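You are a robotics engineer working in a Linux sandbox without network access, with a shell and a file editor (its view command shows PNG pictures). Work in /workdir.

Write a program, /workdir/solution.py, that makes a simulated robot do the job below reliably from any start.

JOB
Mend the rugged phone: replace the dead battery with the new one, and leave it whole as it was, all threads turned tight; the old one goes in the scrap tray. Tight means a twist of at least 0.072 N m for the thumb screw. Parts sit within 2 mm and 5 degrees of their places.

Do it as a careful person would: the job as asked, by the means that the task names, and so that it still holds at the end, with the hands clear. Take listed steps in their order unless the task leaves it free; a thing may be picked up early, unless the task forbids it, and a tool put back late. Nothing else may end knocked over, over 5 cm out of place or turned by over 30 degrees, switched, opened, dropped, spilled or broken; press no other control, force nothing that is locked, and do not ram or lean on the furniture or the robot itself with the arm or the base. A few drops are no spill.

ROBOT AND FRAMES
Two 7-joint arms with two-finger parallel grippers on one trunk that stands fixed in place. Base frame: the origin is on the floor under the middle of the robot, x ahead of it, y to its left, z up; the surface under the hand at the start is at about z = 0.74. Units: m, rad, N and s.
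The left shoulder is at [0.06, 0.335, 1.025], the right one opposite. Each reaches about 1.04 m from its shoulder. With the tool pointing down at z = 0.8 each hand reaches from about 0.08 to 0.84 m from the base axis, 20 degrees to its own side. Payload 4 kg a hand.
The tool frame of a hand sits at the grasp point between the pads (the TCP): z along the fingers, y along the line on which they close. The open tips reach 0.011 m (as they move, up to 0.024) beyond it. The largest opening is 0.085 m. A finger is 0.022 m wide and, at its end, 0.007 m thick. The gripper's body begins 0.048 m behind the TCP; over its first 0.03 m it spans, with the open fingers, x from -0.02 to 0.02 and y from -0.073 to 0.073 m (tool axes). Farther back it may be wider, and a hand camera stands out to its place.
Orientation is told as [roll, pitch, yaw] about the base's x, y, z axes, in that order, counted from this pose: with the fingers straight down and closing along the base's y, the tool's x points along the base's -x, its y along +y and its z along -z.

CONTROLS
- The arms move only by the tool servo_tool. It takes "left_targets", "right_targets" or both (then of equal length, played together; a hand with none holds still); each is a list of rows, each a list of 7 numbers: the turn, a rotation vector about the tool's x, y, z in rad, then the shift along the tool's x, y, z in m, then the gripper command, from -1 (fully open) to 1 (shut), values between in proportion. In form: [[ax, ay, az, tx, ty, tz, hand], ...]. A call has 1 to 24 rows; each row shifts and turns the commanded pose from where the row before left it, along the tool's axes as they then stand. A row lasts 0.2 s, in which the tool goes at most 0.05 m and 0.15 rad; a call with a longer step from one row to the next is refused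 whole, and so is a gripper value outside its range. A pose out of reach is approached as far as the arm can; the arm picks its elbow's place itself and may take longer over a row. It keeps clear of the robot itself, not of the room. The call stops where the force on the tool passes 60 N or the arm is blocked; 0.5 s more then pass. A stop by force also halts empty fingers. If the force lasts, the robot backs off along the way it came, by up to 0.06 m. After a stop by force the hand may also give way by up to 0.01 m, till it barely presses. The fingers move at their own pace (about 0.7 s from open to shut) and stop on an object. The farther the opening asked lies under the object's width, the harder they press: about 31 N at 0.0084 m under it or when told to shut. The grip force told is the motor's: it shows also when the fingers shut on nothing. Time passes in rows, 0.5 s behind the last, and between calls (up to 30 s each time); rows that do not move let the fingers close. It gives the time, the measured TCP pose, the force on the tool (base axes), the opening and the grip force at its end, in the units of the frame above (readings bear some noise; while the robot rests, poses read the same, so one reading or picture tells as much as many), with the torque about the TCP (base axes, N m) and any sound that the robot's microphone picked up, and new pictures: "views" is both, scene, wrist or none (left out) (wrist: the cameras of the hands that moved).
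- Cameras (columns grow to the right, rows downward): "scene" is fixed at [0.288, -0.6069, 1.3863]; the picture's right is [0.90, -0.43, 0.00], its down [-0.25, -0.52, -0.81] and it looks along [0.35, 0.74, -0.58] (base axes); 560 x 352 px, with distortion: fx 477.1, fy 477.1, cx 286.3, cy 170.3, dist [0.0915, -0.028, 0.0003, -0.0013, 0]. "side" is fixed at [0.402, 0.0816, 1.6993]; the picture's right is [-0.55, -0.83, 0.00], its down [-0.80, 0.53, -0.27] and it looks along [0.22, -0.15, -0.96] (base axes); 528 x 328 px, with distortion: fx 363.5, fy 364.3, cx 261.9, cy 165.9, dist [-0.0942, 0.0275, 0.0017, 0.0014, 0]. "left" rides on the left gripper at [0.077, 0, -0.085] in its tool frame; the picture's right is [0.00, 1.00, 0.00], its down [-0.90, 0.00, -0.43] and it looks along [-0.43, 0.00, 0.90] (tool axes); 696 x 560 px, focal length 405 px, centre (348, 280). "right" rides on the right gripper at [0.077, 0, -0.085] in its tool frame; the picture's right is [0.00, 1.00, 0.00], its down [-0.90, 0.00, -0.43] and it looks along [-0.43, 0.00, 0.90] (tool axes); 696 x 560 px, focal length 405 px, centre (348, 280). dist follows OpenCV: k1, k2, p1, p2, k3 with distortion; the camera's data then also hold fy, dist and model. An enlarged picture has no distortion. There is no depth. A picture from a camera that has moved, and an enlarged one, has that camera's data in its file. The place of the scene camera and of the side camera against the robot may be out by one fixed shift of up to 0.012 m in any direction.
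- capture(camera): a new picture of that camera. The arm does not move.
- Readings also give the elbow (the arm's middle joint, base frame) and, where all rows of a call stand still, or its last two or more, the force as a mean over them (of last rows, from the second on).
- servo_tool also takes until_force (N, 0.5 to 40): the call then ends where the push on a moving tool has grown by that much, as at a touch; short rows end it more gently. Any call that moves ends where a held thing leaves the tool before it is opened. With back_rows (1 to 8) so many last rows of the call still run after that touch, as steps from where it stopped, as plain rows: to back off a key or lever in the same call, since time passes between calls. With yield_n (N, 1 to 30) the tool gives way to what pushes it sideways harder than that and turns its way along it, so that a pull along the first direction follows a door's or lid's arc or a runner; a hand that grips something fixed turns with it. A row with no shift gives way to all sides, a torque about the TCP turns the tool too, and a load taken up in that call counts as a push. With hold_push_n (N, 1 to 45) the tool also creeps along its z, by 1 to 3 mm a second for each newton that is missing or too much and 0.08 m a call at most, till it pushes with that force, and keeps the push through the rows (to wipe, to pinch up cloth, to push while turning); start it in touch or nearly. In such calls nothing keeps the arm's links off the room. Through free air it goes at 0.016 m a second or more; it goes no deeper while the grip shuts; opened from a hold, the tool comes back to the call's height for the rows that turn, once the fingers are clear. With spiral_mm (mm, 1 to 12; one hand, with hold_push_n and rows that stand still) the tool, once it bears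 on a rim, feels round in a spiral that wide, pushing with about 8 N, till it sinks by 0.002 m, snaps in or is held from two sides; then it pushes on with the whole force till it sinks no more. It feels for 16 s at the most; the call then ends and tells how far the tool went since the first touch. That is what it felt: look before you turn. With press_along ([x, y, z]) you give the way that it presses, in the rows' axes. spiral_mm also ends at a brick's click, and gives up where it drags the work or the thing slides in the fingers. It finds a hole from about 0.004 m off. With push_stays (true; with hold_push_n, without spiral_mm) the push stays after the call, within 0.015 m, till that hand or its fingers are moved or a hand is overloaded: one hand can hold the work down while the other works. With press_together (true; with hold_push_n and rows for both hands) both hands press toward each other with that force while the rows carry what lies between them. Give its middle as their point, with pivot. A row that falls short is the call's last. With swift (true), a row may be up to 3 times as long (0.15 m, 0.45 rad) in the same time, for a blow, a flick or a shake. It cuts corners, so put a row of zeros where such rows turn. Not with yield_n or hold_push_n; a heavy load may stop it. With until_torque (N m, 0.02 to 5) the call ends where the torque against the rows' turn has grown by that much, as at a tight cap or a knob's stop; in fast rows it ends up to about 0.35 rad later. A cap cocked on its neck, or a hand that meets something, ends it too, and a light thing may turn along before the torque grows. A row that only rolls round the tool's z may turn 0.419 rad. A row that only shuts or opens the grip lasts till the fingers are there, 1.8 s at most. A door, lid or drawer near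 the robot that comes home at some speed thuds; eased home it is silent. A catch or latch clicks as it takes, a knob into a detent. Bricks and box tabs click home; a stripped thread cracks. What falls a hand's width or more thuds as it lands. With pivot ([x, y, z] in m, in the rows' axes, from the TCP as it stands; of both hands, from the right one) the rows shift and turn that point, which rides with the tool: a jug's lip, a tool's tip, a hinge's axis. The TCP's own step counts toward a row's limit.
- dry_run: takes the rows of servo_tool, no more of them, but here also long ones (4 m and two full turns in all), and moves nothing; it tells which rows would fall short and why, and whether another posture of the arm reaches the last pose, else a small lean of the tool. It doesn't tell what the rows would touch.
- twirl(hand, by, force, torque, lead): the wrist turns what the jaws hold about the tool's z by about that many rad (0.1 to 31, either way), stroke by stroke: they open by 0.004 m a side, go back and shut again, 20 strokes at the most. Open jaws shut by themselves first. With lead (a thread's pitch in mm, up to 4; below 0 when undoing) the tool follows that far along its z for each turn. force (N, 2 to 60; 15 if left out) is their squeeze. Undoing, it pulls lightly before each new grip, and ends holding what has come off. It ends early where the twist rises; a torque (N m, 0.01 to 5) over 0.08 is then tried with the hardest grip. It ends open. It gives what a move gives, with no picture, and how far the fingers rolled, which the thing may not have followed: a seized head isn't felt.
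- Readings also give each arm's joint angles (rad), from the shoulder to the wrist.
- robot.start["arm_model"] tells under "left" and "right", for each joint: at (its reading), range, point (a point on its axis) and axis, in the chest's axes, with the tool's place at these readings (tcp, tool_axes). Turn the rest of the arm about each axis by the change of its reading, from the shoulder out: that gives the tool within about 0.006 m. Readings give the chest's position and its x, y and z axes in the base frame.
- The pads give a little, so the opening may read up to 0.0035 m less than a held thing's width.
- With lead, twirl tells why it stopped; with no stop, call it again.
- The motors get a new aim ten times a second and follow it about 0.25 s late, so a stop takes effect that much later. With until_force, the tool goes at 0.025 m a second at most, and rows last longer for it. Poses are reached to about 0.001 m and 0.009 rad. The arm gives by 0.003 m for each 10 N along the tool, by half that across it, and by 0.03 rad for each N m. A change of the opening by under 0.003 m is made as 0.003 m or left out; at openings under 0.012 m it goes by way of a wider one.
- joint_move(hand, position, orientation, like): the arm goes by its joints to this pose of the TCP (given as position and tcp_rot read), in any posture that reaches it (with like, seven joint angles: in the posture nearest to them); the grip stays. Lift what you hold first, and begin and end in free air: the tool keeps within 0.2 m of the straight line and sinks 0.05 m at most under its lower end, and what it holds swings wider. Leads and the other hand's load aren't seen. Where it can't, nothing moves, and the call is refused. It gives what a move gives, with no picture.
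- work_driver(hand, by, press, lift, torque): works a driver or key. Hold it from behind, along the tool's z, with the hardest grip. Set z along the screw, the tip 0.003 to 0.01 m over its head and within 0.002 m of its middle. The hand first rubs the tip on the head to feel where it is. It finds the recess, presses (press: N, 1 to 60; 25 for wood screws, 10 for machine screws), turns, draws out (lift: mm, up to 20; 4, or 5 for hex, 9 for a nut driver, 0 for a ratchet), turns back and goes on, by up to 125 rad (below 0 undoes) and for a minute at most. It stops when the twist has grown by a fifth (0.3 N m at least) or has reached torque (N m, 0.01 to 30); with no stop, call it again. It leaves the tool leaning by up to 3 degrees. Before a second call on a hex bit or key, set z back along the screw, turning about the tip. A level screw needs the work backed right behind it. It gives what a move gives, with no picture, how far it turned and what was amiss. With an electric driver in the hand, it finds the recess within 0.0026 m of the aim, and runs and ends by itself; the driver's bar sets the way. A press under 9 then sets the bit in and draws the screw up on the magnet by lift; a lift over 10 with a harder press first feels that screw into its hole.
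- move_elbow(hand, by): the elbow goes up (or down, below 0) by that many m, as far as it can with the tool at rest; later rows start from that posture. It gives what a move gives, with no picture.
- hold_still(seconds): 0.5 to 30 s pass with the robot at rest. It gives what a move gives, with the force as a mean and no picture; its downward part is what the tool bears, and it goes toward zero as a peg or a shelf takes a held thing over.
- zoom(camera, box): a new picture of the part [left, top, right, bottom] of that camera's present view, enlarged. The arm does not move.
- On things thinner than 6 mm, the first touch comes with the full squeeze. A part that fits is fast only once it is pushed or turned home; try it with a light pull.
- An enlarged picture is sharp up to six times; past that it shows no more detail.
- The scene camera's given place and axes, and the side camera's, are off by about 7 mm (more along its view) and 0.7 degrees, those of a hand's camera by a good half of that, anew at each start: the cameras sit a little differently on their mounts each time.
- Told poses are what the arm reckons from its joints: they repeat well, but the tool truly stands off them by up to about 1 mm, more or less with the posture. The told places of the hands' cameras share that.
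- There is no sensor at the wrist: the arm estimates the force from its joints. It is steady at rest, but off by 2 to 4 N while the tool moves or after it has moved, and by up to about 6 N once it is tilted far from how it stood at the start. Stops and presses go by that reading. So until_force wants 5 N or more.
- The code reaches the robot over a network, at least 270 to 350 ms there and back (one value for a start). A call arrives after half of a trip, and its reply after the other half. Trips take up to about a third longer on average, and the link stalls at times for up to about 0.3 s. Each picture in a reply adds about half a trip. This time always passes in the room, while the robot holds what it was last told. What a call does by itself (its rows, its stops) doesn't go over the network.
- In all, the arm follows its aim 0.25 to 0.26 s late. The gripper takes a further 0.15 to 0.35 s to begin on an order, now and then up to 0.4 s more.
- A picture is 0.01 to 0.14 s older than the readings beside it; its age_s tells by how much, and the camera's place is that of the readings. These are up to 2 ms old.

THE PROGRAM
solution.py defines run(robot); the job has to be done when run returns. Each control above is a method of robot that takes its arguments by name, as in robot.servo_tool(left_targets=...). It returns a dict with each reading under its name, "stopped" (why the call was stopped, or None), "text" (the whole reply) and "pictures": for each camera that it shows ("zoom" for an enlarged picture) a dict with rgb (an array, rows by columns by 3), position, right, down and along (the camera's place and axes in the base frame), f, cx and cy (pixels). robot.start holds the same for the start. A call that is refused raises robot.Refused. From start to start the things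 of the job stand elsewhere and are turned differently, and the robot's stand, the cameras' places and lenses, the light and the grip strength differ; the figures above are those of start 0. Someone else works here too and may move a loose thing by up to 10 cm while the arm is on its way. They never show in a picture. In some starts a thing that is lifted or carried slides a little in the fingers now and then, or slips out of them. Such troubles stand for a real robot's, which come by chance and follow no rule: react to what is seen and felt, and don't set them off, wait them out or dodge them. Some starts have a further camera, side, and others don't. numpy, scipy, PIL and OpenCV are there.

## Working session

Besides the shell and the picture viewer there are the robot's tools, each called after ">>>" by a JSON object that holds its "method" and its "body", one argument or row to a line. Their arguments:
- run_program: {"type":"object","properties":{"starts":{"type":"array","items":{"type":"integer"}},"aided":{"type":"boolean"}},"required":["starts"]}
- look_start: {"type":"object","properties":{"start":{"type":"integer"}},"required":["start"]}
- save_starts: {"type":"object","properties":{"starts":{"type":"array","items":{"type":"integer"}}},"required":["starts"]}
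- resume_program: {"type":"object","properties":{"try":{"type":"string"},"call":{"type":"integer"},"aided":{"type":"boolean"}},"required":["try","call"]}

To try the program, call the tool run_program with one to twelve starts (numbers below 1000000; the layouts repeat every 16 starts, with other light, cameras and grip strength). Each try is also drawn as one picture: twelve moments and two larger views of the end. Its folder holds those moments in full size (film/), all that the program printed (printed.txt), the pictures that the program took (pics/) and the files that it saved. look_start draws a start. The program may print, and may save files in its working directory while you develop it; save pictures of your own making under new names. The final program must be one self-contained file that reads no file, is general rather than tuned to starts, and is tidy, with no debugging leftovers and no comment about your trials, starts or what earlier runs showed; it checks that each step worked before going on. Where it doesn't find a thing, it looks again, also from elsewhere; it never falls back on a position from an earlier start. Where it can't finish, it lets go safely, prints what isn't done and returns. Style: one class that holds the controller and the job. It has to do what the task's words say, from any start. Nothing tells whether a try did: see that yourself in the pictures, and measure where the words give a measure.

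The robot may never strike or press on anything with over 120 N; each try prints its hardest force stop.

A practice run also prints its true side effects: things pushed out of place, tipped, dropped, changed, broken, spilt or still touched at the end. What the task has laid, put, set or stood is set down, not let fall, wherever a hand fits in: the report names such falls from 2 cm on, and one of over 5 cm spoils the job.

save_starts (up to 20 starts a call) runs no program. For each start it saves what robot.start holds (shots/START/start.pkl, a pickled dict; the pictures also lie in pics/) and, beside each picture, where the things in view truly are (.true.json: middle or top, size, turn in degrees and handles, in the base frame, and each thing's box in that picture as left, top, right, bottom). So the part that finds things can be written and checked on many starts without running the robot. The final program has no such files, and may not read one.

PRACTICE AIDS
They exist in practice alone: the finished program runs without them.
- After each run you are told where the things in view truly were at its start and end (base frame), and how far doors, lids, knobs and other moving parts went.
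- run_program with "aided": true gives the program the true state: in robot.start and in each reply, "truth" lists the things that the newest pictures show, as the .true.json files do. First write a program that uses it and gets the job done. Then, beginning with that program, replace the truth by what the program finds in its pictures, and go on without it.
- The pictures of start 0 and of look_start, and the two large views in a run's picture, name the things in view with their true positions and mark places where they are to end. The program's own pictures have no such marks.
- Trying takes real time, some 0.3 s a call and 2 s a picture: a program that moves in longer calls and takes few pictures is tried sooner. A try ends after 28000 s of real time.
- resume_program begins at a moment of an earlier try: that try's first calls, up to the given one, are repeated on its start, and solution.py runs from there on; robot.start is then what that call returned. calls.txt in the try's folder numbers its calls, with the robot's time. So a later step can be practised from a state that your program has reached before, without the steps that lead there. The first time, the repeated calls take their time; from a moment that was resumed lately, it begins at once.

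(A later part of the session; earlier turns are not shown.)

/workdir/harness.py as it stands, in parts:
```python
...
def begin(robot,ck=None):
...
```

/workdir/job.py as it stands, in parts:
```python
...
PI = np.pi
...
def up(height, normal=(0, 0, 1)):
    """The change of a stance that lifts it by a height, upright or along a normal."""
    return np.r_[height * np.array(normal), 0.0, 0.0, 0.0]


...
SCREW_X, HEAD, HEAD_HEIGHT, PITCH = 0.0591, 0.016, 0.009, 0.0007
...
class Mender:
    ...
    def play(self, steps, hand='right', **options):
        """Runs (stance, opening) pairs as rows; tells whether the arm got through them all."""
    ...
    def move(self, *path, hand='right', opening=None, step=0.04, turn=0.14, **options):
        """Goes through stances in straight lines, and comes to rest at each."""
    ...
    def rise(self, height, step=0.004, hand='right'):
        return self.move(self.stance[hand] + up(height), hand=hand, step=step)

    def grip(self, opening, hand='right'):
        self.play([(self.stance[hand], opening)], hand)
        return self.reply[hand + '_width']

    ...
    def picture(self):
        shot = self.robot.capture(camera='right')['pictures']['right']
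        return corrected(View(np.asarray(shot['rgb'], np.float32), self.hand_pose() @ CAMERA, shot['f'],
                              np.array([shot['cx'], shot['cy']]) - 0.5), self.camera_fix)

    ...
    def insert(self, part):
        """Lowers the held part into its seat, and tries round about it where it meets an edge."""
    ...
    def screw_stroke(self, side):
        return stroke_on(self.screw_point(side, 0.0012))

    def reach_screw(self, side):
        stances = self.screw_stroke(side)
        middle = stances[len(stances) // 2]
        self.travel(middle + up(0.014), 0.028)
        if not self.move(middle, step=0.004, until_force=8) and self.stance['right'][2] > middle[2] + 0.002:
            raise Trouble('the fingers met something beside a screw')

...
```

View /workdir/v.png

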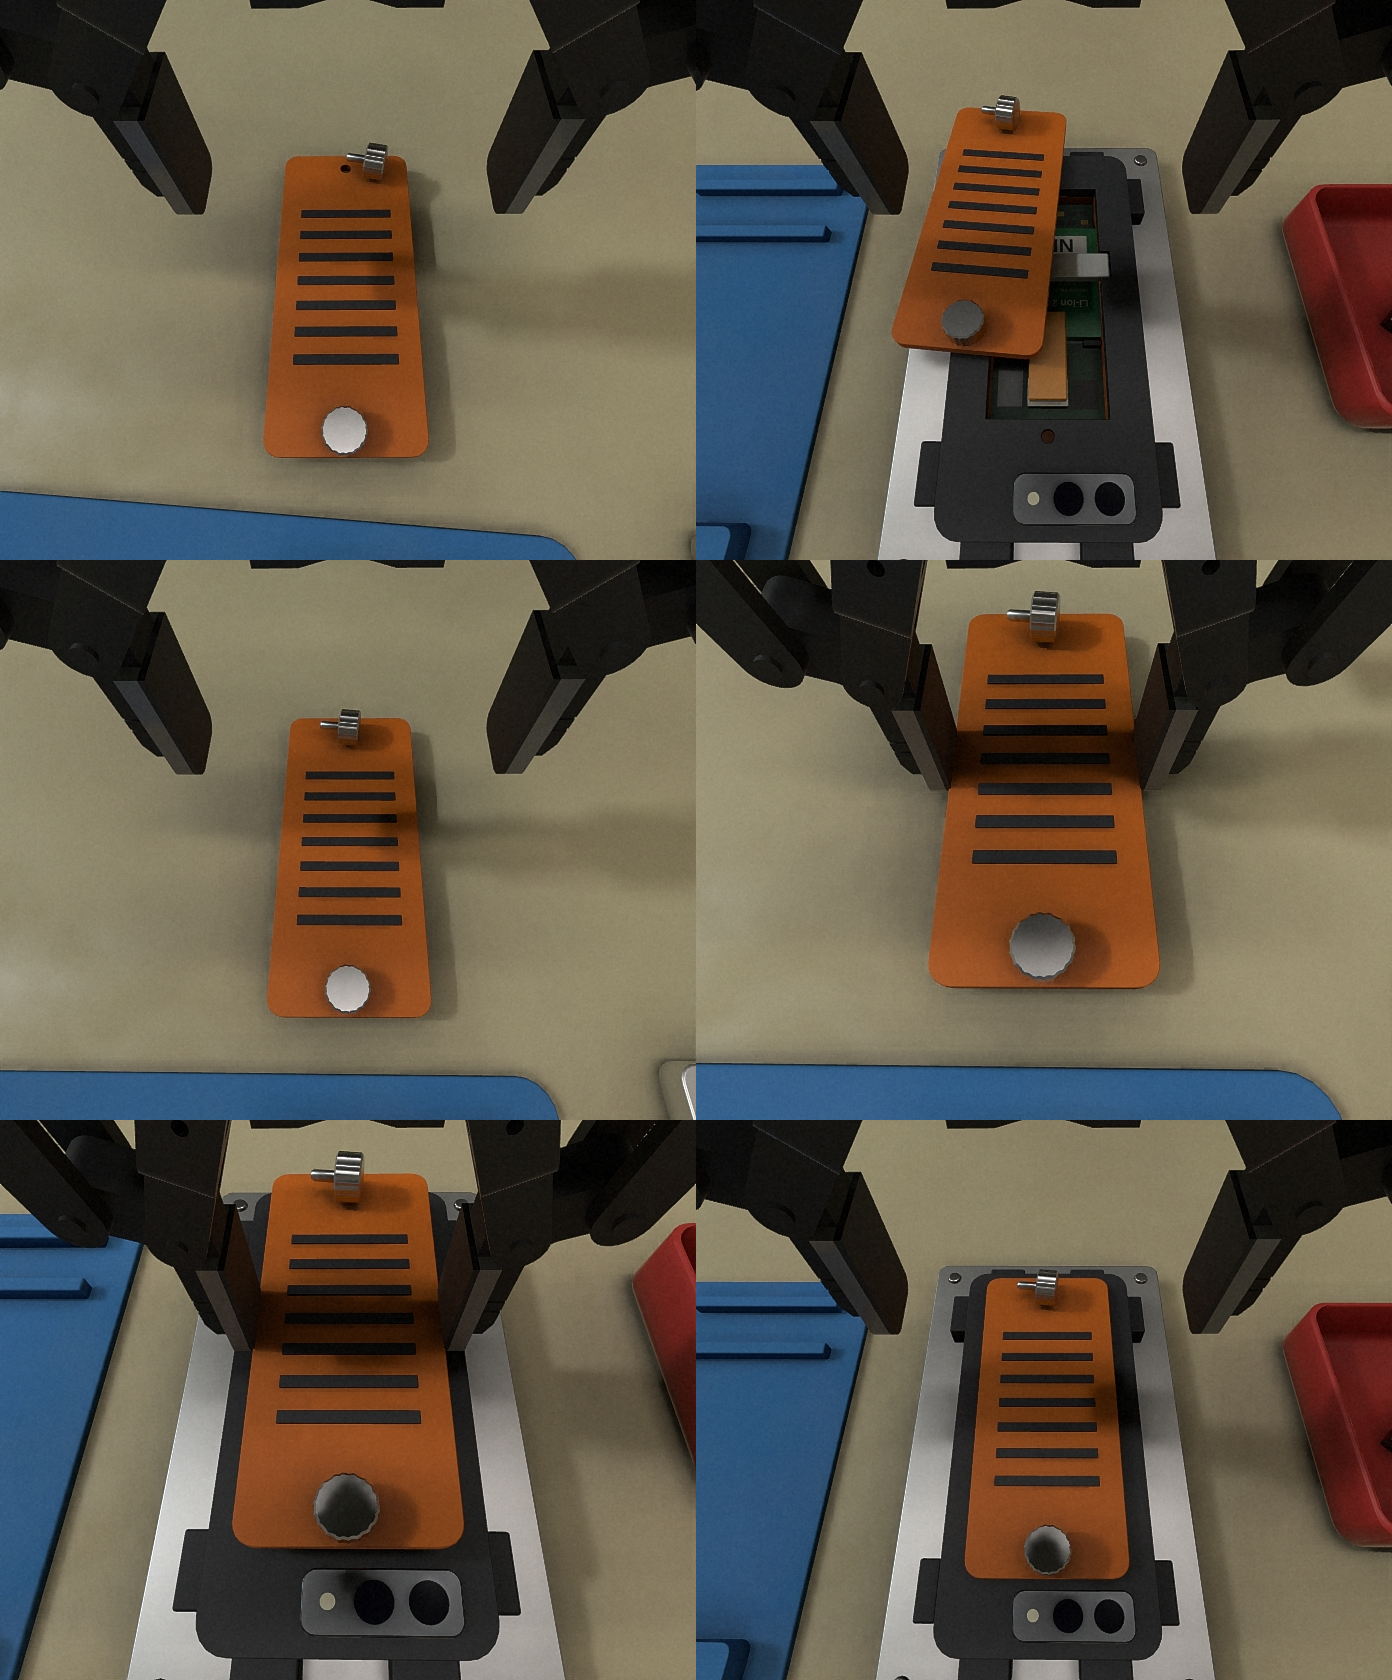

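```bash
cd /workdir && grep "checkpoint [23]" runs/062_start168/log.txt runs/062_start173/log.txt runs/062_start174/log.txt; cat > solution.py <<'EOF'
import sys; sys.path.insert(0,'/workdir')
import harness, job, numpy as np, pickle
from job import *
def tr(m,tag):
    m.picture()
    print(tag,m.reply['right_position'][2],m.reply['right_wrist_force'][2],[(t['name'][:5],t['centre'],t['yaw'],t['tilt']) for t in m.robot.tr if any(k in t['name'] for k in('screw','rugged'))])
def run(robot):
    m=harness.begin(robot,'/workdir/runs/062_start168/ck_3.pkl')
    for side in (-1,1):
        m.reach_screw(side); tr(m,'start'); m.grip(0.010); m.rise(0.004,0.002); tr(m,'lift'); m.rise(-0.004,0.002); m.grip(0.028)
EOF
for r in runs/0[3456]*; do [ -f $r/log.txt ] && grep -B3 "lose_load" $r/log.txt | grep "^      \[" | tail -n +1 | grep "left the tool\|w=" | tail -4 | grep "left the tool" | sed -e 's/e=.*w=/w=/' | cut -c7-120 | sed "s|^|$(basename $r) |"; done; grep -h "slipped out" runs/0{39,44,48,51,62}*/log.txt | sort | uniq -c
```

```text
runs/062_start168/log.txt:=== checkpoint 2 call 51 t=157.4
runs/062_start168/log.txt:=== checkpoint 3 call 71 t=249.6
runs/062_start173/log.txt:=== checkpoint 2 call 71 t=224.2
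runs/062_start173/log.txt:=== checkpoint 3 call 91 t=320.7
runs/062_start174/log.txt:=== checkpoint 2 call 51 t=162.8
runs/062_start174/log.txt:=== checkpoint 3 call 71 t=257.2
032_start1 [176] r10  t=467.5 p=[0.6116, -0.0211, 0.8124] w=0.0451 g=0.0  row 8 (right hand): the held thing left the tool; t
033_start1 [74] r6  t=288.6 p=[0.6183, -0.0196, 0.7973] w=0.0472 g=0.0  row 6 (right hand): the held thing left the tool; the
039_start16 [263] r12  t=679.3 p=[0.5764, -0.1103, 0.8139] w=0.0474 g=0.1  row 6 (right hand): the held thing left the tool; t
039_start25 [91] r2  t=341.4 p=[0.4453, -0.1429, 0.7806] w=0.0468 g=0.1  row 2 (right hand): the held thing left the tool; the
039_start27 [187] r11  t=555.3 p=[0.7195, -0.103, 0.8128] w=0.0452 g=0.1  row 8 (right hand): the held thing left the tool; th
044_start18 [164] r6  t=513.6 p=[0.662, 0.031, 0.7856] w=0.0455 g=0.7  row 6 (right hand): the held thing left the tool; the c
044_start22 [251] r12  t=643.9 p=[0.4688, -0.1615, 0.8121] w=0.0492 g=0.1  row 4 (right hand): the held thing left the tool; t
048_start131 [175] r11  t=494.9 p=[0.6202, -0.1564, 0.8131] w=0.0453 g=0.0  row 8 (right hand): the held thing left the tool; t
048_start131 [274] r12  t=675.0 p=[0.496, -0.2386, 0.8134] w=0.0468 g=0.0  row 5 (right hand): the held thing left the tool; th
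048_start139 [199] r11  t=580.6 p=[0.7484, -0.2072, 0.8123] w=0.0451 g=0.0  row 5 (right hand): the held thing left the tool; t
048_start139 [280] r11  t=730.6 p=[0.6115, -0.1714, 0.813] w=0.0468 g=0.0  row 5 (right hand): the held thing left the tool; th
048_start143 [201] r12  t=586.9 p=[0.6711, 0.2194, 0.812] w=0.04 g=0.0  row 12 (right hand): the held thing left the tool; the 
048_start143 [229] r6  t=640.3 p=[0.7005, -0.1273, 0.7737] w=0.0448 g=0.2  row 6 (right hand): the held thing left the tool; th
048_start143 [247] r10  t=670.9 p=[0.6648, 0.0103, 0.8128] w=0.0448 g=0.2  row 7 (right hand): the held thing left the tool; th
048_start18 [231] r13  t=640.0 p=[0.6627, 0.0302, 0.8124] w=0.0452 g=0.0  row 13 (right hand): the held thing left the tool; t
051_start144 [269] r12  t=702.9 p=[0.6603, -0.0276, 0.8127] w=0.0472 g=0.1  row 9 (right hand): the held thing left the tool; t
051_start149 [87] r12  t=317.1 p=[0.5936, -0.0436, 0.812] w=0.0479 g=0.1  row 4 (right hand): the held thing left the tool; the
051_start159 [232] r9  t=649.3 p=[0.6633, 0.0223, 0.8134] w=0.0448 g=0.2  row 6 (right hand): the held thing left the tool; the
051_start159 [269] r6  t=716.6 p=[0.6609, 0.031, 0.7962] w=0.0452 g=0.0  row 5 (right hand): the held thing left the tool; the 
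051_start159 [356] r12  t=870.4 p=[0.6009, -0.0366, 0.8126] w=0.0502 g=0.0  row 7 (right hand): the held thing left the tool; t
062_start161 [174] r10  t=472.1 p=[0.6221, -0.1427, 0.8124] w=0.0452 g=0.0  row 4 (right hand): the held thing left the tool; t
062_start162 [109] r2  t=359.6 p=[0.4932, -0.1404, 0.7804] w=0.0468 g=0.0  row 2 (right hand): the held thing left the tool; th
062_start162 [259] r12  t=665.4 p=[0.662, 0.0215, 0.8135] w=0.0468 g=0.0  row 9 (right hand): the held thing left the tool; the
062_start164 [176] r2  t=490.2 p=[0.7207, 0.1172, 0.7916] w=0.0452 g=0.0  row 2 (right hand): the held thing left the tool; the
062_start170 [174] r10  t=457.1 p=[0.6209, -0.1006, 0.8122] w=0.0451 g=0.0  row 5 (right hand): the held thing left the tool; t
062_start170 [192] r9  t=488.7 p=[0.6105, -0.0202, 0.8118] w=0.0449 g=0.1  row 7 (right hand): the held thing left the tool; th
062_start170 [226] r6  t=556.3 p=[0.6362, -0.1941, 0.7742] w=0.0451 g=0.1  row 6 (right hand): the held thing left the tool; th
     10 !!! Trouble: the cover slipped out of the fingers.
      4 !!! Trouble: the dead battery slipped out of the fingers.
     12 !!! Trouble: the new battery slipped out of the fingers.
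```

>>> {"method": "resume_program", "body": {
  "try": "062_start168",
  "call": 71,
  "aided": true
}}

```text
start 168: the program ran to its end; ended at 273 s after 16 calls; force stops 0; side effects: none; picture: runs/063_start168/film.png
truly, at the start (base frame, m): new battery middle [0.589, -0.229, 0.753], turned -102.0 degrees; back cover middle [0.619, -0.07, 0.769], turned -90.0 degrees; thumb screw middle [0.56, -0.07, 0.775], turned -90.0 degrees; thumb screw middle [0.678, -0.07, 0.775], turned -90.0 degrees; fix scrap top [0.618, 0.12, 0.744], turned -90.0 degrees; scrap tray middle [0.618, 0.12, 0.755], turned -90.0 degrees; rugged phone middle [0.628, -0.07, 0.762], turned -90.0 degrees; leaflet middle [0.869, -0.015, 0.873], turned -88.0 degrees
truly, at the end (base frame, m): new battery middle [0.589, -0.229, 0.753], turned -102.0 degrees; back cover middle [0.619, -0.07, 0.769], turned -90.0 degrees; thumb screw middle [0.56, -0.07, 0.778], turned 8.0 degrees; thumb screw middle [0.678, -0.071, 0.778], turned 27.0 degrees; fix scrap top [0.618, 0.12, 0.744], turned -90.0 degrees; rugged phone middle [0.628, -0.07, 0.762], turned -90.0 degrees; leaflet middle [0.869, -0.015, 0.873], turned -88.0 degrees; scrap tray middle [0.618, 0.12, 0.755], turned -90.0 degrees
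start 0.8029 -0.3 [('thumb', [0.56, -0.069, 0.778], 9.0, 0), ('thumb', [0.678, -0.07, 0.778], 27.0, 0), ('rugge', [0.628, -0.069, 0.762], -90.0, 0)]
lift 0.8065 -3.7 [('thumb', [0.56, -0.07, 0.783], 9.0, 1), ('thumb', [0.678, -0.07, 0.778], 27.0, 0), ('rugge', [0.627, -0.07, 0.762], -90.0, 0)]
start 0.8034 0.6 [('thumb', [0.56, -0.07, 0.778], 8.0, 0), ('thumb', [0.678, -0.07, 0.778], 27.0, 0), ('rugge', [0.628, -0.07, 0.762], -90.0, 0)]
lift 0.8071 0.9 [('thumb', [0.56, -0.07, 0.778], 8.0, 0), ('thumb', [0.678, -0.071, 0.782], 27.0, 0), ('rugge', [0.628, -0.07, 0.762], -90.0, 0)]
```

```bash
cd /workdir && cat > solution.py <<'EOF'
import sys; sys.path.insert(0,'/workdir')
import harness, job, numpy as np, pickle
from job import *
def tr(m):
    m.picture()
    s=[t for t in m.robot.tr if 'screw' in t['name'] and t['centre'][0]<0.6]
    return (s[0]['yaw'],s[0]['centre'][2]) if s else None
def run(robot):
    m=harness.begin(robot,'/workdir/runs/062_start168/ck_3.pkl')
    side=-1; m.undone[side]=5; m.reach_screw(side)
    for k in range(14):
        pull=(0.002,0.0,0.001)[k%3]; joint=k%2==0
        st=m.screw_stroke(side)[-7:]
        m.move(st[0],opening=0.028,turn=0.4); a=tr(m)
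        m.grip(0.010); b=tr(m)
        steps=[(s+up(pull+PITCH*(s[3]-st[0][3])/2/PI),0.010) for s in st]
        if joint: m.play(steps+[(steps[-1][0],0.028)]); c=None
        else: m.play(steps); c=tr(m); m.grip(0.028)
        d=tr(m)
        print(k,pull,'joint' if joint else 'apart',a,b,c,d,'turned',round((d[0]-b[0])%360),'of',round(np.degrees(st[-1][3]-st[0][3])))
EOF
```

```text
(no output)
```

>>> {"method": "resume_program", "body": {
  "try": "062_start168",
  "call": 71,
  "aided": true
}}

```text
start 168: the program ran to its end; ended at 393 s after 100 calls; force stops 0; side effects: none; picture: runs/064_start168/film.png
truly, at the start (base frame, m): new battery middle [0.589, -0.229, 0.753], turned -102.0 degrees; back cover middle [0.619, -0.07, 0.769], turned -90.0 degrees; thumb screw middle [0.56, -0.07, 0.775], turned -90.0 degrees; thumb screw middle [0.678, -0.07, 0.775], turned -90.0 degrees; fix scrap top [0.618, 0.12, 0.744], turned -90.0 degrees; scrap tray middle [0.618, 0.12, 0.755], turned -90.0 degrees; rugged phone middle [0.628, -0.07, 0.762], turned -90.0 degrees; leaflet middle [0.869, -0.015, 0.873], turned -88.0 degrees
truly, at the end (base frame, m): new battery middle [0.589, -0.229, 0.753], turned -102.0 degrees; back cover middle [0.62, -0.069, 0.769], turned -90.0 degrees; thumb screw middle [0.56, -0.069, 0.778], turned 12.0 degrees; thumb screw middle [0.678, -0.069, 0.778], turned 27.0 degrees; fix scrap top [0.618, 0.12, 0.744], turned -90.0 degrees; rugged phone middle [0.628, -0.069, 0.762], turned -90.0 degrees; scrap tray middle [0.618, 0.12, 0.755], turned -90.0 degrees; leaflet middle [0.869, -0.015, 0.873], turned -88.0 degrees
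0 0.002 joint (9.0, 0.778) (10.0, 0.778) None (12.0, 0.778) turned 2 of 137
1 0.0 apart (12.0, 0.778) (12.0, 0.778) (12.0, 0.778) (12.0, 0.778) turned 0 of 137
2 0.001 joint (12.0, 0.778) (11.0, 0.778) None (12.0, 0.778) turned 1 of 137
3 0.002 apart (12.0, 0.778) (12.0, 0.778) (12.0, 0.778) (12.0, 0.778) turned 0 of 137
4 0.0 joint (12.0, 0.778) (12.0, 0.778) None (12.0, 0.778) turned 0 of 137
5 0.001 apart (12.0, 0.778) (12.0, 0.778) (12.0, 0.778) (12.0, 0.778) turned 0 of 137
6 0.002 joint (12.0, 0.778) (12.0, 0.778) None (12.0, 0.778) turned 0 of 137
7 0.0 apart (12.0, 0.778) (12.0, 0.778) (12.0, 0.778) (12.0, 0.778) turned 0 of 137
8 0.001 joint (12.0, 0.778) (12.0, 0.778) None (12.0, 0.778) turned 0 of 137
9 0.002 apart (12.0, 0.778) (12.0, 0.778) (12.0, 0.778) (12.0, 0.778) turned 0 of 137
10 0.0 joint (12.0, 0.778) (12.0, 0.778) None (12.0, 0.778) turned 0 of 137
11 0.001 apart (12.0, 0.778) (12.0, 0.778) (12.0, 0.778) (12.0, 0.778) turned 0 of 137
12 0.002 joint (12.0, 0.778) (12.0, 0.778) None (12.0, 0.778) turned 0 of 137
13 0.0 apart (12.0, 0.778) (11.0, 0.778) (12.0, 0.778) (12.0, 0.778) turned 1 of 137
```

```bash
cd /workdir && cat > solution.py <<'EOF'
import sys; sys.path.insert(0,'/workdir')
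import harness, job, numpy as np, pickle
from job import *
def tr(m):
    m.picture()
    s=[t for t in m.robot.tr if 'screw' in t['name'] and t['centre'][0]<0.6]
    return (s[0]['yaw'],s[0]['centre'][2]) if s else None
def run(robot):
    m=harness.begin(robot,'/workdir/runs/062_start168/ck_3.pkl')
    side=-1; m.undone[side]=5; m.reach_screw(side); stuck=True
    for k in range(30):
        pull=(0.002,0.0,0.001)[k%3]; joint=k%2==0
        st=m.screw_stroke(side)[-7:]
        m.move(st[0]+(np.r_[0,0,0,0.9,0,0] if stuck else 0),opening=0.028,turn=0.4); a=tr(m)
        m.grip(0.010)
        if stuck: m.move(st[0],turn=0.4)
        b=tr(m)
        steps=[(s+up(pull+PITCH*(s[3]-st[0][3])/2/PI),0.010) for s in st]
        if joint: m.play(steps+[(steps[-1][0],0.028)]); c=None
        else: m.play(steps); c=tr(m); m.grip(0.028)
        d=tr(m); turned=round((d[0]-b[0])%360)
        print(k,pull,'joint' if joint else 'apart','IN' if stuck else '',a,b,c,d,'turned',turned,'of',round(np.degrees(st[-1][3]-st[0][3])))
        stuck=turned<70 or turned>300
EOF
```

```text
(no output)
```

>>> {"method": "resume_program", "body": {
  "try": "062_start168",
  "call": 71,
  "aided": true
}}

```text
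start 168: the program ran to its end; ended at 553 s after 216 calls; force stops 0; side effects: none; picture: runs/065_start168/film.png
truly, at the start (base frame, m): new battery middle [0.589, -0.229, 0.753], turned -102.0 degrees; back cover middle [0.619, -0.07, 0.769], turned -90.0 degrees; thumb screw middle [0.56, -0.07, 0.775], turned -90.0 degrees; thumb screw middle [0.678, -0.07, 0.775], turned -90.0 degrees; fix scrap top [0.618, 0.12, 0.744], turned -90.0 degrees; scrap tray middle [0.618, 0.12, 0.755], turned -90.0 degrees; rugged phone middle [0.628, -0.07, 0.762], turned -90.0 degrees; leaflet middle [0.869, -0.015, 0.873], turned -88.0 degrees
truly, at the end (base frame, m): new battery middle [0.589, -0.229, 0.753], turned -102.0 degrees; back cover middle [0.62, -0.069, 0.769], turned -90.0 degrees; thumb screw middle [0.56, -0.07, 0.778], turned 35.0 degrees; thumb screw middle [0.679, -0.07, 0.778], turned 28.0 degrees; fix scrap top [0.618, 0.12, 0.744], turned -90.0 degrees; rugged phone middle [0.629, -0.069, 0.762], turned -90.0 degrees; scrap tray middle [0.618, 0.12, 0.755], turned -90.0 degrees; leaflet middle [0.869, -0.015, 0.873], turned -88.0 degrees
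778) (-130.0, 0.778) turned 137 of 137
2 0.001 joint  (-130.0, 0.778) (-129.0, 0.778) None (4.0, 0.778) turned 133 of 137
3 0.002 apart  (4.0, 0.778) (4.0, 0.778) (140.0, 0.781) (-173.0, 0.778) turned 183 of 137
4 0.0 joint  (-173.0, 0.778) (-171.0, 0.778) None (-32.0, 0.778) turned 139 of 137
5 0.001 apart  (-32.0, 0.778) (-30.0, 0.778) (102.0, 0.78) (99.0, 0.778) turned 129 of 137
6 0.002 joint  (99.0, 0.778) (101.0, 0.778) None (-136.0, 0.778) turned 123 of 137
7 0.0 apart  (-136.0, 0.778) (-135.0, 0.778) (-132.0, 0.778) (-132.0, 0.778) turned 3 of 137
8 0.001 joint IN (-132.0, 0.778) (175.0, 0.778) None (-55.0, 0.778) turned 130 of 137
9 0.002 apart  (-55.0, 0.778) (-54.0, 0.778) (83.0, 0.781) (152.0, 0.778) turned 206 of 137
10 0.0 joint  (152.0, 0.778) (150.0, 0.778) None (-77.0, 0.778) turned 133 of 137
11 0.001 apart  (-77.0, 0.778) (-77.0, 0.778) (60.0, 0.78) (62.0, 0.778) turned 139 of 137
12 0.002 joint  (62.0, 0.778) (63.0, 0.778) None (177.0, 0.778) turned 114 of 137
13 0.0 apart  (177.0, 0.778) (177.0, 0.778) (179.0, 0.778) (179.0, 0.778) turned 2 of 137
14 0.001 joint IN (179.0, 0.778) (128.0, 0.778) None (-83.0, 0.778) turned 149 of 137
15 0.002 apart  (-83.0, 0.778) (-84.0, 0.778) (54.0, 0.781) (118.0, 0.778) turned 202 of 137
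16 0.0 joint  (118.0, 0.778) (120.0, 0.778) None (-103.0, 0.778) turned 137 of 137
17 0.001 apart  (-103.0, 0.778) (-103.0, 0.778) (34.0, 0.78) (34.0, 0.778) turned 137 of 137
18 0.002 joint  (34.0, 0.778) (34.0, 0.778) None (170.0, 0.778) turned 136 of 137
19 0.0 apart  (170.0, 0.778) (170.0, 0.778) (-53.0, 0.779) (-54.0, 0.778) turned 136 of 137
20 0.001 joint  (-54.0, 0.778) (-54.0, 0.778) None (73.0, 0.778) turned 127 of 137
21 0.002 apart  (73.0, 0.778) (75.0, 0.778) (-148.0, 0.78) (-147.0, 0.778) turned 138 of 137
22 0.0 joint  (-147.0, 0.778) (-145.0, 0.779) None (-4.0, 0.778) turned 141 of 137
23 0.001 apart  (-4.0, 0.778) (-1.0, 0.778) (136.0, 0.78) (136.0, 0.778) turned 137 of 137
24 0.002 joint  (136.0, 0.778) (137.0, 0.778) None (-100.0, 0.778) turned 123 of 137
25 0.0 apart  (-100.0, 0.778) (-103.0, 0.778) (-101.0, 0.778) (-101.0, 0.778) turned 2 of 137
26 0.001 joint IN (-101.0, 0.778) (-153.0, 0.778) None (-19.0, 0.778) turned 134 of 137
27 0.002 apart  (-19.0, 0.778) (-17.0, 0.778) (120.0, 0.78) (123.0, 0.778) turned 140 of 137
28 0.0 joint  (123.0, 0.778) (123.0, 0.778) None (-100.0, 0.778) turned 137 of 137
29 0.001 apart  (-100.0, 0.778) (-100.0, 0.778) (37.0, 0.78) (35.0, 0.778) turned 135 of 137
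```

```bash
cd /workdir && ls && wc -l job.py && sed -n 1,330p job.py
```

```text
__pycache__
cal0.py
cal1.py
e1.py
e2.py
e3.py
e4.py
e5.py
e6.py
ed.py
fix0.npy
fix1.npy
fix2.npy
fix4.npy
fix7.npy
fix8.npy
fixA1.npy
geo.py
geo2.py
harness.py
ik.py
job.py
job_v1.py
job_v2.py
job_v3.py
job_v4.py
job_v5.py
lib.py
m_scene.png
m_side.png
mont.py
off.py
pic.py
pics
runs
shots
show_truth.py
solution.py
start0
stub.py
summ.sh
t1.py
t10.py
t11.py
t12.py
t13.py
t14.py
t15.pkl
t15.py
t16.py
t17.py
t2.py
t3.py
t4.py
t5.py
t6.py
t7.py
t8.py
t9.py
tri.py
v.png
v2.png
vis.py
vt.py
1078 job.py
"""Replace the battery of a rugged phone that lies in a jig.

The right hand does the work and looks with its own camera; the left hand holds the phone
down while the clips are pulled. The two thumb screws stay standing in the cover.

A hand's stance is (x, y, z, yaw, lean, roll): the point between its shut fingertips, its heading
(the way its camera looks), and how far its wrist is tipped toward that heading and sideways.
A part's frame lies in the middle of its top face. The phone's frame lies in the middle of
the bay, level with the rim, with x toward the phone's lenses.
"""
from collections import namedtuple

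import cv2
import numpy as np
from scipy.optimize import least_squares
from scipy.spatial.transform import Rotation

PI = np.pi
View = namedtuple('View', 'rgb camera focal centre')
Part = namedtuple('Part', 'name size colour outline marks seat turn depth entry')


class Trouble(Exception):
    """A step has not worked."""


# ---------------------------------------------------------------------------- geometry

def frame(x=0.0, y=0.0, z=0.0, yaw=0.0, pitch=0.0, roll=0.0):
    pose = np.eye(4)
    pose[:3, :3] = Rotation.from_euler('xyz', [roll, pitch, yaw]).as_matrix()
    pose[:3, 3] = x, y, z
    return pose


def placed(pose, points):
    return np.asarray(points, float) @ pose[:3, :3].T + pose[:3, 3]


def heading(pose):
    return np.arctan2(pose[1, 0], pose[0, 0])


def tilt(pose):
    return np.arccos(min(1.0, pose[2, 2]))


def nearest_angle(angle, near, period=2 * PI):
    return angle - period * np.round((angle - near) / period)


def stance_at(point, yaw, lean=0.0):
    return np.array([*point, yaw, lean, 0.0])


def stance_of(pose, near_yaw):
    roll, lean, yaw = Rotation.from_matrix(pose[:3, :3]).as_euler('xyz')
    return np.array([*pose[:3, 3], nearest_angle(yaw, near_yaw), lean, roll])


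def up(height, normal=(0, 0, 1)):
    """The change of a stance that lifts it by a height, upright or along a normal."""
    return np.r_[height * np.array(normal), 0.0, 0.0, 0.0]


# ---------------------------------------------------------------------------- the robot

TIP = 0.024                         # from the TCP to the shut fingertips
TOOL = frame(z=TIP, pitch=PI)       # the tool's frame in the hand's frame
SHOULDER = np.array([0.06, -0.335, 1.025])
WRIST, REACH = 0.3335, 0.716        # fingertips to wrist; right shoulder to wrist at the most
CAMERA = frame(-0.077, 0, 0.109, PI / 2, 0, PI - 0.4454)   # right, down and along, in the hand's frame
WIDE = 0.085
LEFT_REST, RIGHT_READY = stance_at((0.38, 0.28, 1.03), 2.1), stance_at((0.48, -0.22, 1.02), -0.2)
LEFT_RESTING = [0.2, 0.1, 0, 1.8, 0, 1.3, 0.8]                  # joint angles
LEFT_HOLDING = [0.35, 0.85, 0, 2.1, 0.6, -0.95, -0.1]           # elbow in, clear of the wall
RIGHT_WORKING = [-0.3, 0.5, -0.95, 1.45, 0.42, 1.42, 2.3]       # elbow out, the wrist free to roll


def tip_rise(opening, lean=0.0):
    """How far the fingers' lowest corner stands above the stance's point."""
    rise = np.interp(opening, [0.016, 0.03, 0.045, 0.055, 0.065, 0.075, 0.085],
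                     [0.0, 0.0007, 0.0026, 0.0043, 0.0066, 0.0096, 0.0133])
    return rise * np.cos(lean) - 0.011 * abs(np.sin(lean))


def stretch(stance):
    return np.linalg.norm(placed(frame(*stance), [0, 0, WRIST]) - SHOULDER)


def bearing(point):
    return np.arctan2(point[1] - SHOULDER[1], point[0] - SHOULDER[0])


def within_reach(point, yaw):
    """The most upright stance at a point that the right arm reaches."""
    side = -1 if np.cos(yaw - bearing(point)) > 0 else 1
    stances = [stance_at(point, yaw, side * lean) for lean in np.arange(0, 0.7, 0.02)]
    return next((s for s in stances if stretch(s) <= REACH), min(stances, key=stretch))


def drawn_in(stance):
    """A stance, pulled level toward the right shoulder as far as the arm's reach needs."""
    wrist = placed(frame(*stance), [0, 0, WRIST]) - SHOULDER
    excess = max(0.0, 1 - np.sqrt(REACH ** 2 - wrist[2] ** 2) / np.linalg.norm(wrist[:2]))
    return stance - np.r_[excess * wrist[:2], 0, 0, 0, 0]


def roll_range(point):
    """The headings between which the right wrist rolls freely over a point."""
    return bearing(point) - 5.75, bearing(point) - 0.15


def line(start, goal, step, turn=0.14):
    """Stances from start (left out) to goal, at most a step and a turn apart."""
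    change = goal - start
    count = max((np.linalg.norm(change[:3]) + TIP * np.linalg.norm(change[4:])) / step, np.linalg.norm(change[3:]) / turn)
    return list(np.linspace(start, goal, int(count) + 2)[1:])


def stroke_on(axis):
    """The stances of one stroke round an upright screw, by rising heading; the tips end at axis."""
    strokes = []
    for lean in (0, 0.2, 0.25, 0.3, 0.35, 0.4, 0.45):
        aside = 0.005 if lean else 0.0
        stances = [stance_at(axis - [aside * np.cos(yaw), aside * np.sin(yaw), tip_rise(HEAD, lean)], yaw, lean)
                   for yaw in np.arange(*roll_range(axis), 0.147 if lean else 0.399)]
        strokes.append([stance for stance in stances if stretch(stance + up(0.004)) <= REACH])
        if len(strokes[-1]) >= 15:
            break
    return max(strokes, key=len)


# ---------------------------------------------------------------------------- the things

def box_edge(x, z, length, width, tone):
    """Rows of point, outward normal and tone: the mix of R, G and B that falls outward."""
    rows = []
    for nx, ny, half, run in ((1, 0, length, width), (-1, 0, length, width),
                              (0, 1, width, length), (0, -1, width, length)):
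        for t in np.linspace(0.0012 - run / 2, run / 2 - 0.0012, int(run / 0.002) + 1):
            rows.append([x + nx * half / 2 - ny * t, ny * half / 2 + nx * t, z, nx, ny, 0, *tone])
    return np.array(rows)


def ring_edge(x, z, radius, tone):
    return np.array([[x + radius * np.cos(a), radius * np.sin(a), z, np.cos(a), np.sin(a), 0, *tone]
                     for a in np.arange(20) * PI / 10])


SCREW_X, HEAD, HEAD_HEIGHT, PITCH = 0.0591, 0.016, 0.009, 0.0007
FREE_TURNS = 5.0                    # the turns after which a screw leaves its thread
TIGHT = 0.1                         # the twist at which a screw is taken to be tight
CARRY = 0.019                       # of the fingertips over the phone's rim, with a part in the hand
MAT_Z, TABLE_Z = -0.0255, -0.0295   # below the phone's rim
NOMINAL_RIM = 0.769
LEVEL = 0.035                       # the tilt up to which a part counts as lying flat
STRIPES = np.vstack([box_edge(0.011 * i, 0.0008, 0.004, 0.04, (-1, 0, 0)) for i in range(-3, 4)])
OPEN_PHONE = np.vstack([ring_edge(SCREW_X, 0, 0.0025, (0, 0, -1)), ring_edge(-SCREW_X, 0, 0.0025, (0, 0, -1)),
                        box_edge(0, 0, 0.1068, 0.0468, (0, 0, -1))])
PHONE_SIDES = np.array([[x, side * 0.039, 0, 0, side, 0, -1, 0, 0] for side in (1, -1) for x in np.arange(0.02, 0.055, 0.002)])
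SCREW_HOLE = ring_edge(0, 0, 0.0025, (0, 0, -1))
BRACKET_EDGE = box_edge(0, 0, 0.0118, 0.0539, (0.7, 0.3, 0))
CONNECTOR_EDGE = box_edge(0, 0, 0.0359, 0.0149, (1, -0.3, -0.7))
COVER_EDGE = np.vstack([STRIPES, box_edge(0, 0, 0.134, 0.058, (1, 0, -1))])
LABEL_X, LABEL_SIZE = -0.0173, (0.0105, 0.0355)
NEW_LABEL = box_edge(LABEL_X, 0.0002, *LABEL_SIZE, (1, 0, 0))
DEAD_LABEL = box_edge(LABEL_X, 0.0002, *LABEL_SIZE, (1, -1, 0))

# marks: the edges that show best; seat: x and z in the phone's frame; turn: the hand's heading against the
# part's; depth: of the fingertips below the top face; entry: the height over the seat where it can first catch.
COVER = Part('cover', (0.134, 0.058, 0.0109), 'orange', COVER_EDGE, COVER_EDGE, (0, 0.0053), -PI, 0.0045, 0.0063)
BRACKET = Part('bracket', (0.012, 0.054, 0.005), 'white', BRACKET_EDGE, BRACKET_EDGE,
               (-0.012, -0.0005), -1.5 * PI, 0.0042, 0.0058)
CONNECTOR = Part('connector', (0.036, 0.015, 0.008), 'warm', CONNECTOR_EDGE, CONNECTOR_EDGE,
                 (0.0281, -0.0005), -PI, 0.0043, 0.004)
NEW_BATTERY = Part('new battery', (0.054, 0.045, 0.007), 'green',
                   np.vstack([NEW_LABEL, box_edge(0, 0, 0.054, 0.045, (-0.3, 1, -0.5))]), NEW_LABEL,
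                   (-0.008, -0.0056), -0.5 * PI, 0.0045, 0.013)
DEAD_BATTERY = NEW_BATTERY._replace(
    name='dead battery', colour='grey', marks=DEAD_LABEL,
    outline=np.vstack([DEAD_LABEL, DEAD_LABEL, box_edge(0, 0, 0.054, 0.045, (0, 0, 0))]))
TRAY = Part('scrap tray', (0.11, 0.13, 0.026), 'red', *[None] * 6)
MAT = Part('mat', (0.216, 0.216, 0.004), 'blue', *[None] * 6)
CLIPS = (BRACKET.name, CONNECTOR.name)
BATTERIES = {DEAD_BATTERY.name: 'red', NEW_BATTERY.name: 'white'}   # with the colours of their labels
SURVEY = ((-0.05, -0.05, 0, 0.22), (0, -0.09, 0, 0.19), (0, 0.09, 0, 0.19), (0, 0, 0, 0.15),    # aim, heading and height
          (0, 0, -0.5 * PI, 0.15), (-0.08, 0, -0.5 * PI, 0.19), (0, 0, -1.5 * PI, 0.15),
          (-0.03, -0.03, -PI, 0.19), (0, 0.08, -PI, 0.17), (0, -0.08, -PI, 0.17), (0, 0, -PI, 0.15))
SEARCH = 0.00065 * np.array([(0, 0), (0, -1), (0, 1), (-1, 0), (1, 0), (-1, -1), (1, 1), (1, -1), (-1, 1), (0, 0),
                             (0, -2), (0, 2), (-2, 0), (2, 0), (-1, -2), (1, 2), (1, -2), (-1, 2)])


# ---------------------------------------------------------------------------- seeing

def project(view, points):
    local = (points - view.camera[:3, 3]) @ view.camera[:3, :3]
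    return view.centre + view.focal * local[..., :2] / np.maximum(local[..., 2:], 1e-3)


def sample(image, pixels, outside=0):
    pixels = np.clip(pixels, -1e4, 1e4).astype(np.float32)
    return cv2.remap(image, pixels[..., 0], pixels[..., 1], cv2.INTER_LINEAR, borderValue=outside)


def ground_grid(centre, half, z, step=0.002):
    offsets = np.arange(-half, half + step / 2, step)
    x, y = np.meshgrid(centre[0] + offsets, centre[1] + offsets, indexing='ij')
    return np.stack([x, y, np.full_like(x, z)], -1)


def colour_map(rgb, colour):
    """1 where the picture has the colour, -1 where it has another, 0 where it is too dark to tell."""
    r, g, b = cv2.GaussianBlur(rgb, (0, 0), 1.0).transpose(2, 0, 1)
    value = np.maximum(np.maximum(r, g), b)
    light = np.percentile(value[::8, ::8], 75)
    mask = {'orange': (g < 0.82 * r) & (b < 0.62 * r) & (g - b > 0.14 * r),
            'warm': (g < 0.88 * r) & (b < 0.8 * r) & (g - b > 0.04 * r),
            'grey': (np.minimum(r, b) > 0.78 * value) & (value < 0.72 * light),
            'red': (g < 0.62 * r) & (g - b < 0.12 * r),
            'green': (g > 1.2 * r) & (g > 1.08 * b),
            'blue': (b > 1.15 * g) & (b > 1.5 * r),
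            'white': (b > 0.88 * r) & (r > 0.72 * b) & (r > 0.7 * light),
            'table': (r > 0.85 * g) & (g > 0.8 * r) & (b < g) & (b > 0.6 * g) & (g > 0.45 * light)}[colour]
    return np.where(mask & (value > 0.2 * light), 1, np.where(value > 0.4 * light, -1, 0)).astype(np.float32)


def inside(points, pose, length, width):
    local = (points - pose[:3, 3]) @ pose[:3, :3]
    return (abs(local[..., 0]) <= length / 2) & (abs(local[..., 1]) <= width / 2)


def spot(view, part, centre, half, z, count=1, penalty=1):
    """The best matches of a part's coloured top at height z, as (score, pose); its colour round it counts against."""
    length, width = part.size[:2]
    grid = ground_grid(centre, half + length / 2, z)
    colours = sample(colour_map(view.rgb, part.colour), project(view, grid))
    if part.name in BATTERIES:      # fill in what is printed on it
        colours = cv2.morphologyEx(colours, cv2.MORPH_CLOSE, np.ones((2 * round(80 * min(length, width)) + 1,) * 2))
    stencil = ground_grid((0, 0), 0.002 * np.ceil(np.hypot(length, width) / 0.004 + 6), 0)
    yaws = np.arange(-15, 15) * PI / 30
    scores = []
    for yaw in yaws:
        core = inside(stencil, frame(yaw=yaw), length, width).astype(np.float32)
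        band = inside(stencil, frame(yaw=yaw), length + 0.02, width + 0.02) - core
        scores.append(cv2.filter2D(colours, -1, core / core.sum(), borderType=cv2.BORDER_CONSTANT)
                      - cv2.filter2D(colours.clip(0), -1, penalty * band / band.sum(), borderType=cv2.BORDER_CONSTANT))
    scores = np.array(scores)
    matches = []
    for _ in range(count):
        k, i, j = np.unravel_index(scores.argmax(), scores.shape)
        matches.append((scores[k, i, j], frame(*grid[i, j], yaws[k])))
        scores[:, np.linalg.norm(grid - grid[i, j], axis=-1) < max(length, width) / 2] = -1
    return matches


def image_normals(view, outline, pose):
    points, outward = placed(pose, outline[:, :3]), outline[:, 3:6] @ pose[:3, :3].T
    pixels = project(view, points)
    along = project(view, points + 1e-4 * np.cross(pose[:3, 2], outward)) - pixels
    normals = along[:, ::-1] * [1, -1] / np.linalg.norm(along, axis=1, keepdims=True)
    return pixels, normals * np.sign(((project(view, points + 1e-4 * outward) - pixels) * normals).sum(1))[:, None]


def contrast(fall, tone):
    """How much a tone falls across an edge; where none is given, how much the colour changes."""
    return np.where(tone.any(-1), (fall * tone).sum(-1), abs(fall).mean(-1))


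def snap(view, outline, pose, span, turn=0.06):
    """Shifts and turns a pose in its own plane to where the outline meets the most edges."""
    soft = cv2.GaussianBlur(view.rgb, (0, 0), 1.2)
    shifts = ground_grid((0, 0), span, 0, 0.0008).reshape(-1, 1, 3)
    best = []
    for yaw in np.linspace(-turn, turn, 2 * int(np.ceil(turn / 0.03)) + 1):
        turned = pose @ frame(yaw=yaw)
        normals = image_normals(view, outline, turned)[1]
        pixels = project(view, placed(turned, outline[:, :3] + shifts))
        fall = contrast(sample(soft, pixels - 1.5 * normals) - sample(soft, pixels + 1.5 * normals), outline[:, 6:])
        score = (fall / (abs(fall) + 20)).mean(1)
        best.append((score.max(), turned @ frame(*shifts[score.argmax(), 0])))
    return max(best, key=lambda match: match[0])[1]


def find_edges(view, outline, pose, reach):
    """For each outline point: the edge near it in the picture, its normal, and whether it is clear."""
    pixels, normals = image_normals(view, outline, pose)
    steps = np.arange(-reach - 1.5, reach + 1.6, 0.5)
    line = pixels[:, None] + steps[:, None] * normals[:, None]
    profile = sum(sample(view.rgb, line + side * normals[:, None, ::-1] * [1, -1]) for side in (-1, 0, 1)) / 3
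    fall = contrast(profile[:, :-4] - profile[:, 4:], outline[:, None, 6:])
    rows, peak = np.arange(len(fall)), fall[:, 1:-1].argmax(1) + 1
    before, top, after = fall[rows, peak - 1], fall[rows, peak], fall[rows, peak + 1]
    offset = steps[peak + 2] + 0.25 * np.clip((before - after) / np.minimum(before - 2 * top + after, -1e-6), -2, 2)
    in_view = (pixels > 8).all(1) & (pixels < np.array(view.rgb.shape[1::-1]) - 8).all(1)
    return pixels + offset[:, None] * normals, normals, in_view & (top > 7) & (top >= before) & (top >= after)


def misfit(view, outline, pose, edges):
    pixels, normals, clear = edges
    return ((project(view, placed(pose, outline[:, :3])) - pixels) * normals).sum(1)[clear]


FLAT = np.array([3e-3, 3e-3, 1e-6, 0.1, 1e-5, 1e-5])
LYING = np.array([5e-3, 5e-3, 5e-3, 0.1, 1e-5, 1e-5])
FREE = np.array([5e-3, 5e-3, 5e-3, 0.1, 0.1, 0.1])


def fit(view, outline, start, slack):
    """The pose that lays an outline on its edges, and the share of the outline that then agrees."""
    change = np.zeros(6)
    for reach in (3.5, 2.5, 2):
        edges = find_edges(view, outline, start @ frame(*change * slack), reach)
        change = least_squares(lambda c: np.r_[misfit(view, outline, start @ frame(*c * slack), edges), 0.5 * c],
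                               change, loss='cauchy', f_scale=0.5, max_nfev=25).x
    pose = start @ frame(*change * slack)
    return pose, (abs(misfit(view, outline, pose, edges)) < 1).sum() / len(outline)


def match(view, part, rough):
    """Fits a part from a rough pose: lying flat, unless a tilt explains the picture clearly better."""
    level = frame(*rough[:3, 3], heading(rough))
    flat = fit(view, part.outline, snap(view, part.outline, level, 0.005), LYING)
    starts = [flat[0], snap(view, part.outline, rough, 0.003, 0)]
    if 0.3 < flat[1] < 0.8:
        starts += [snap(view, part.outline, flat[0] @ frame(0, 0, 0, 0, *slope), 0.004, 0.03)
                   for slope in ((0.35, 0), (-0.35, 0), (0, 0.35), (0, -0.35))]
    tilted = max((fit(view, part.outline, start, FREE) for start in starts), key=lambda found: found[1])
    return tilted if tilted[1] > flat[1] + 0.1 else flat
```

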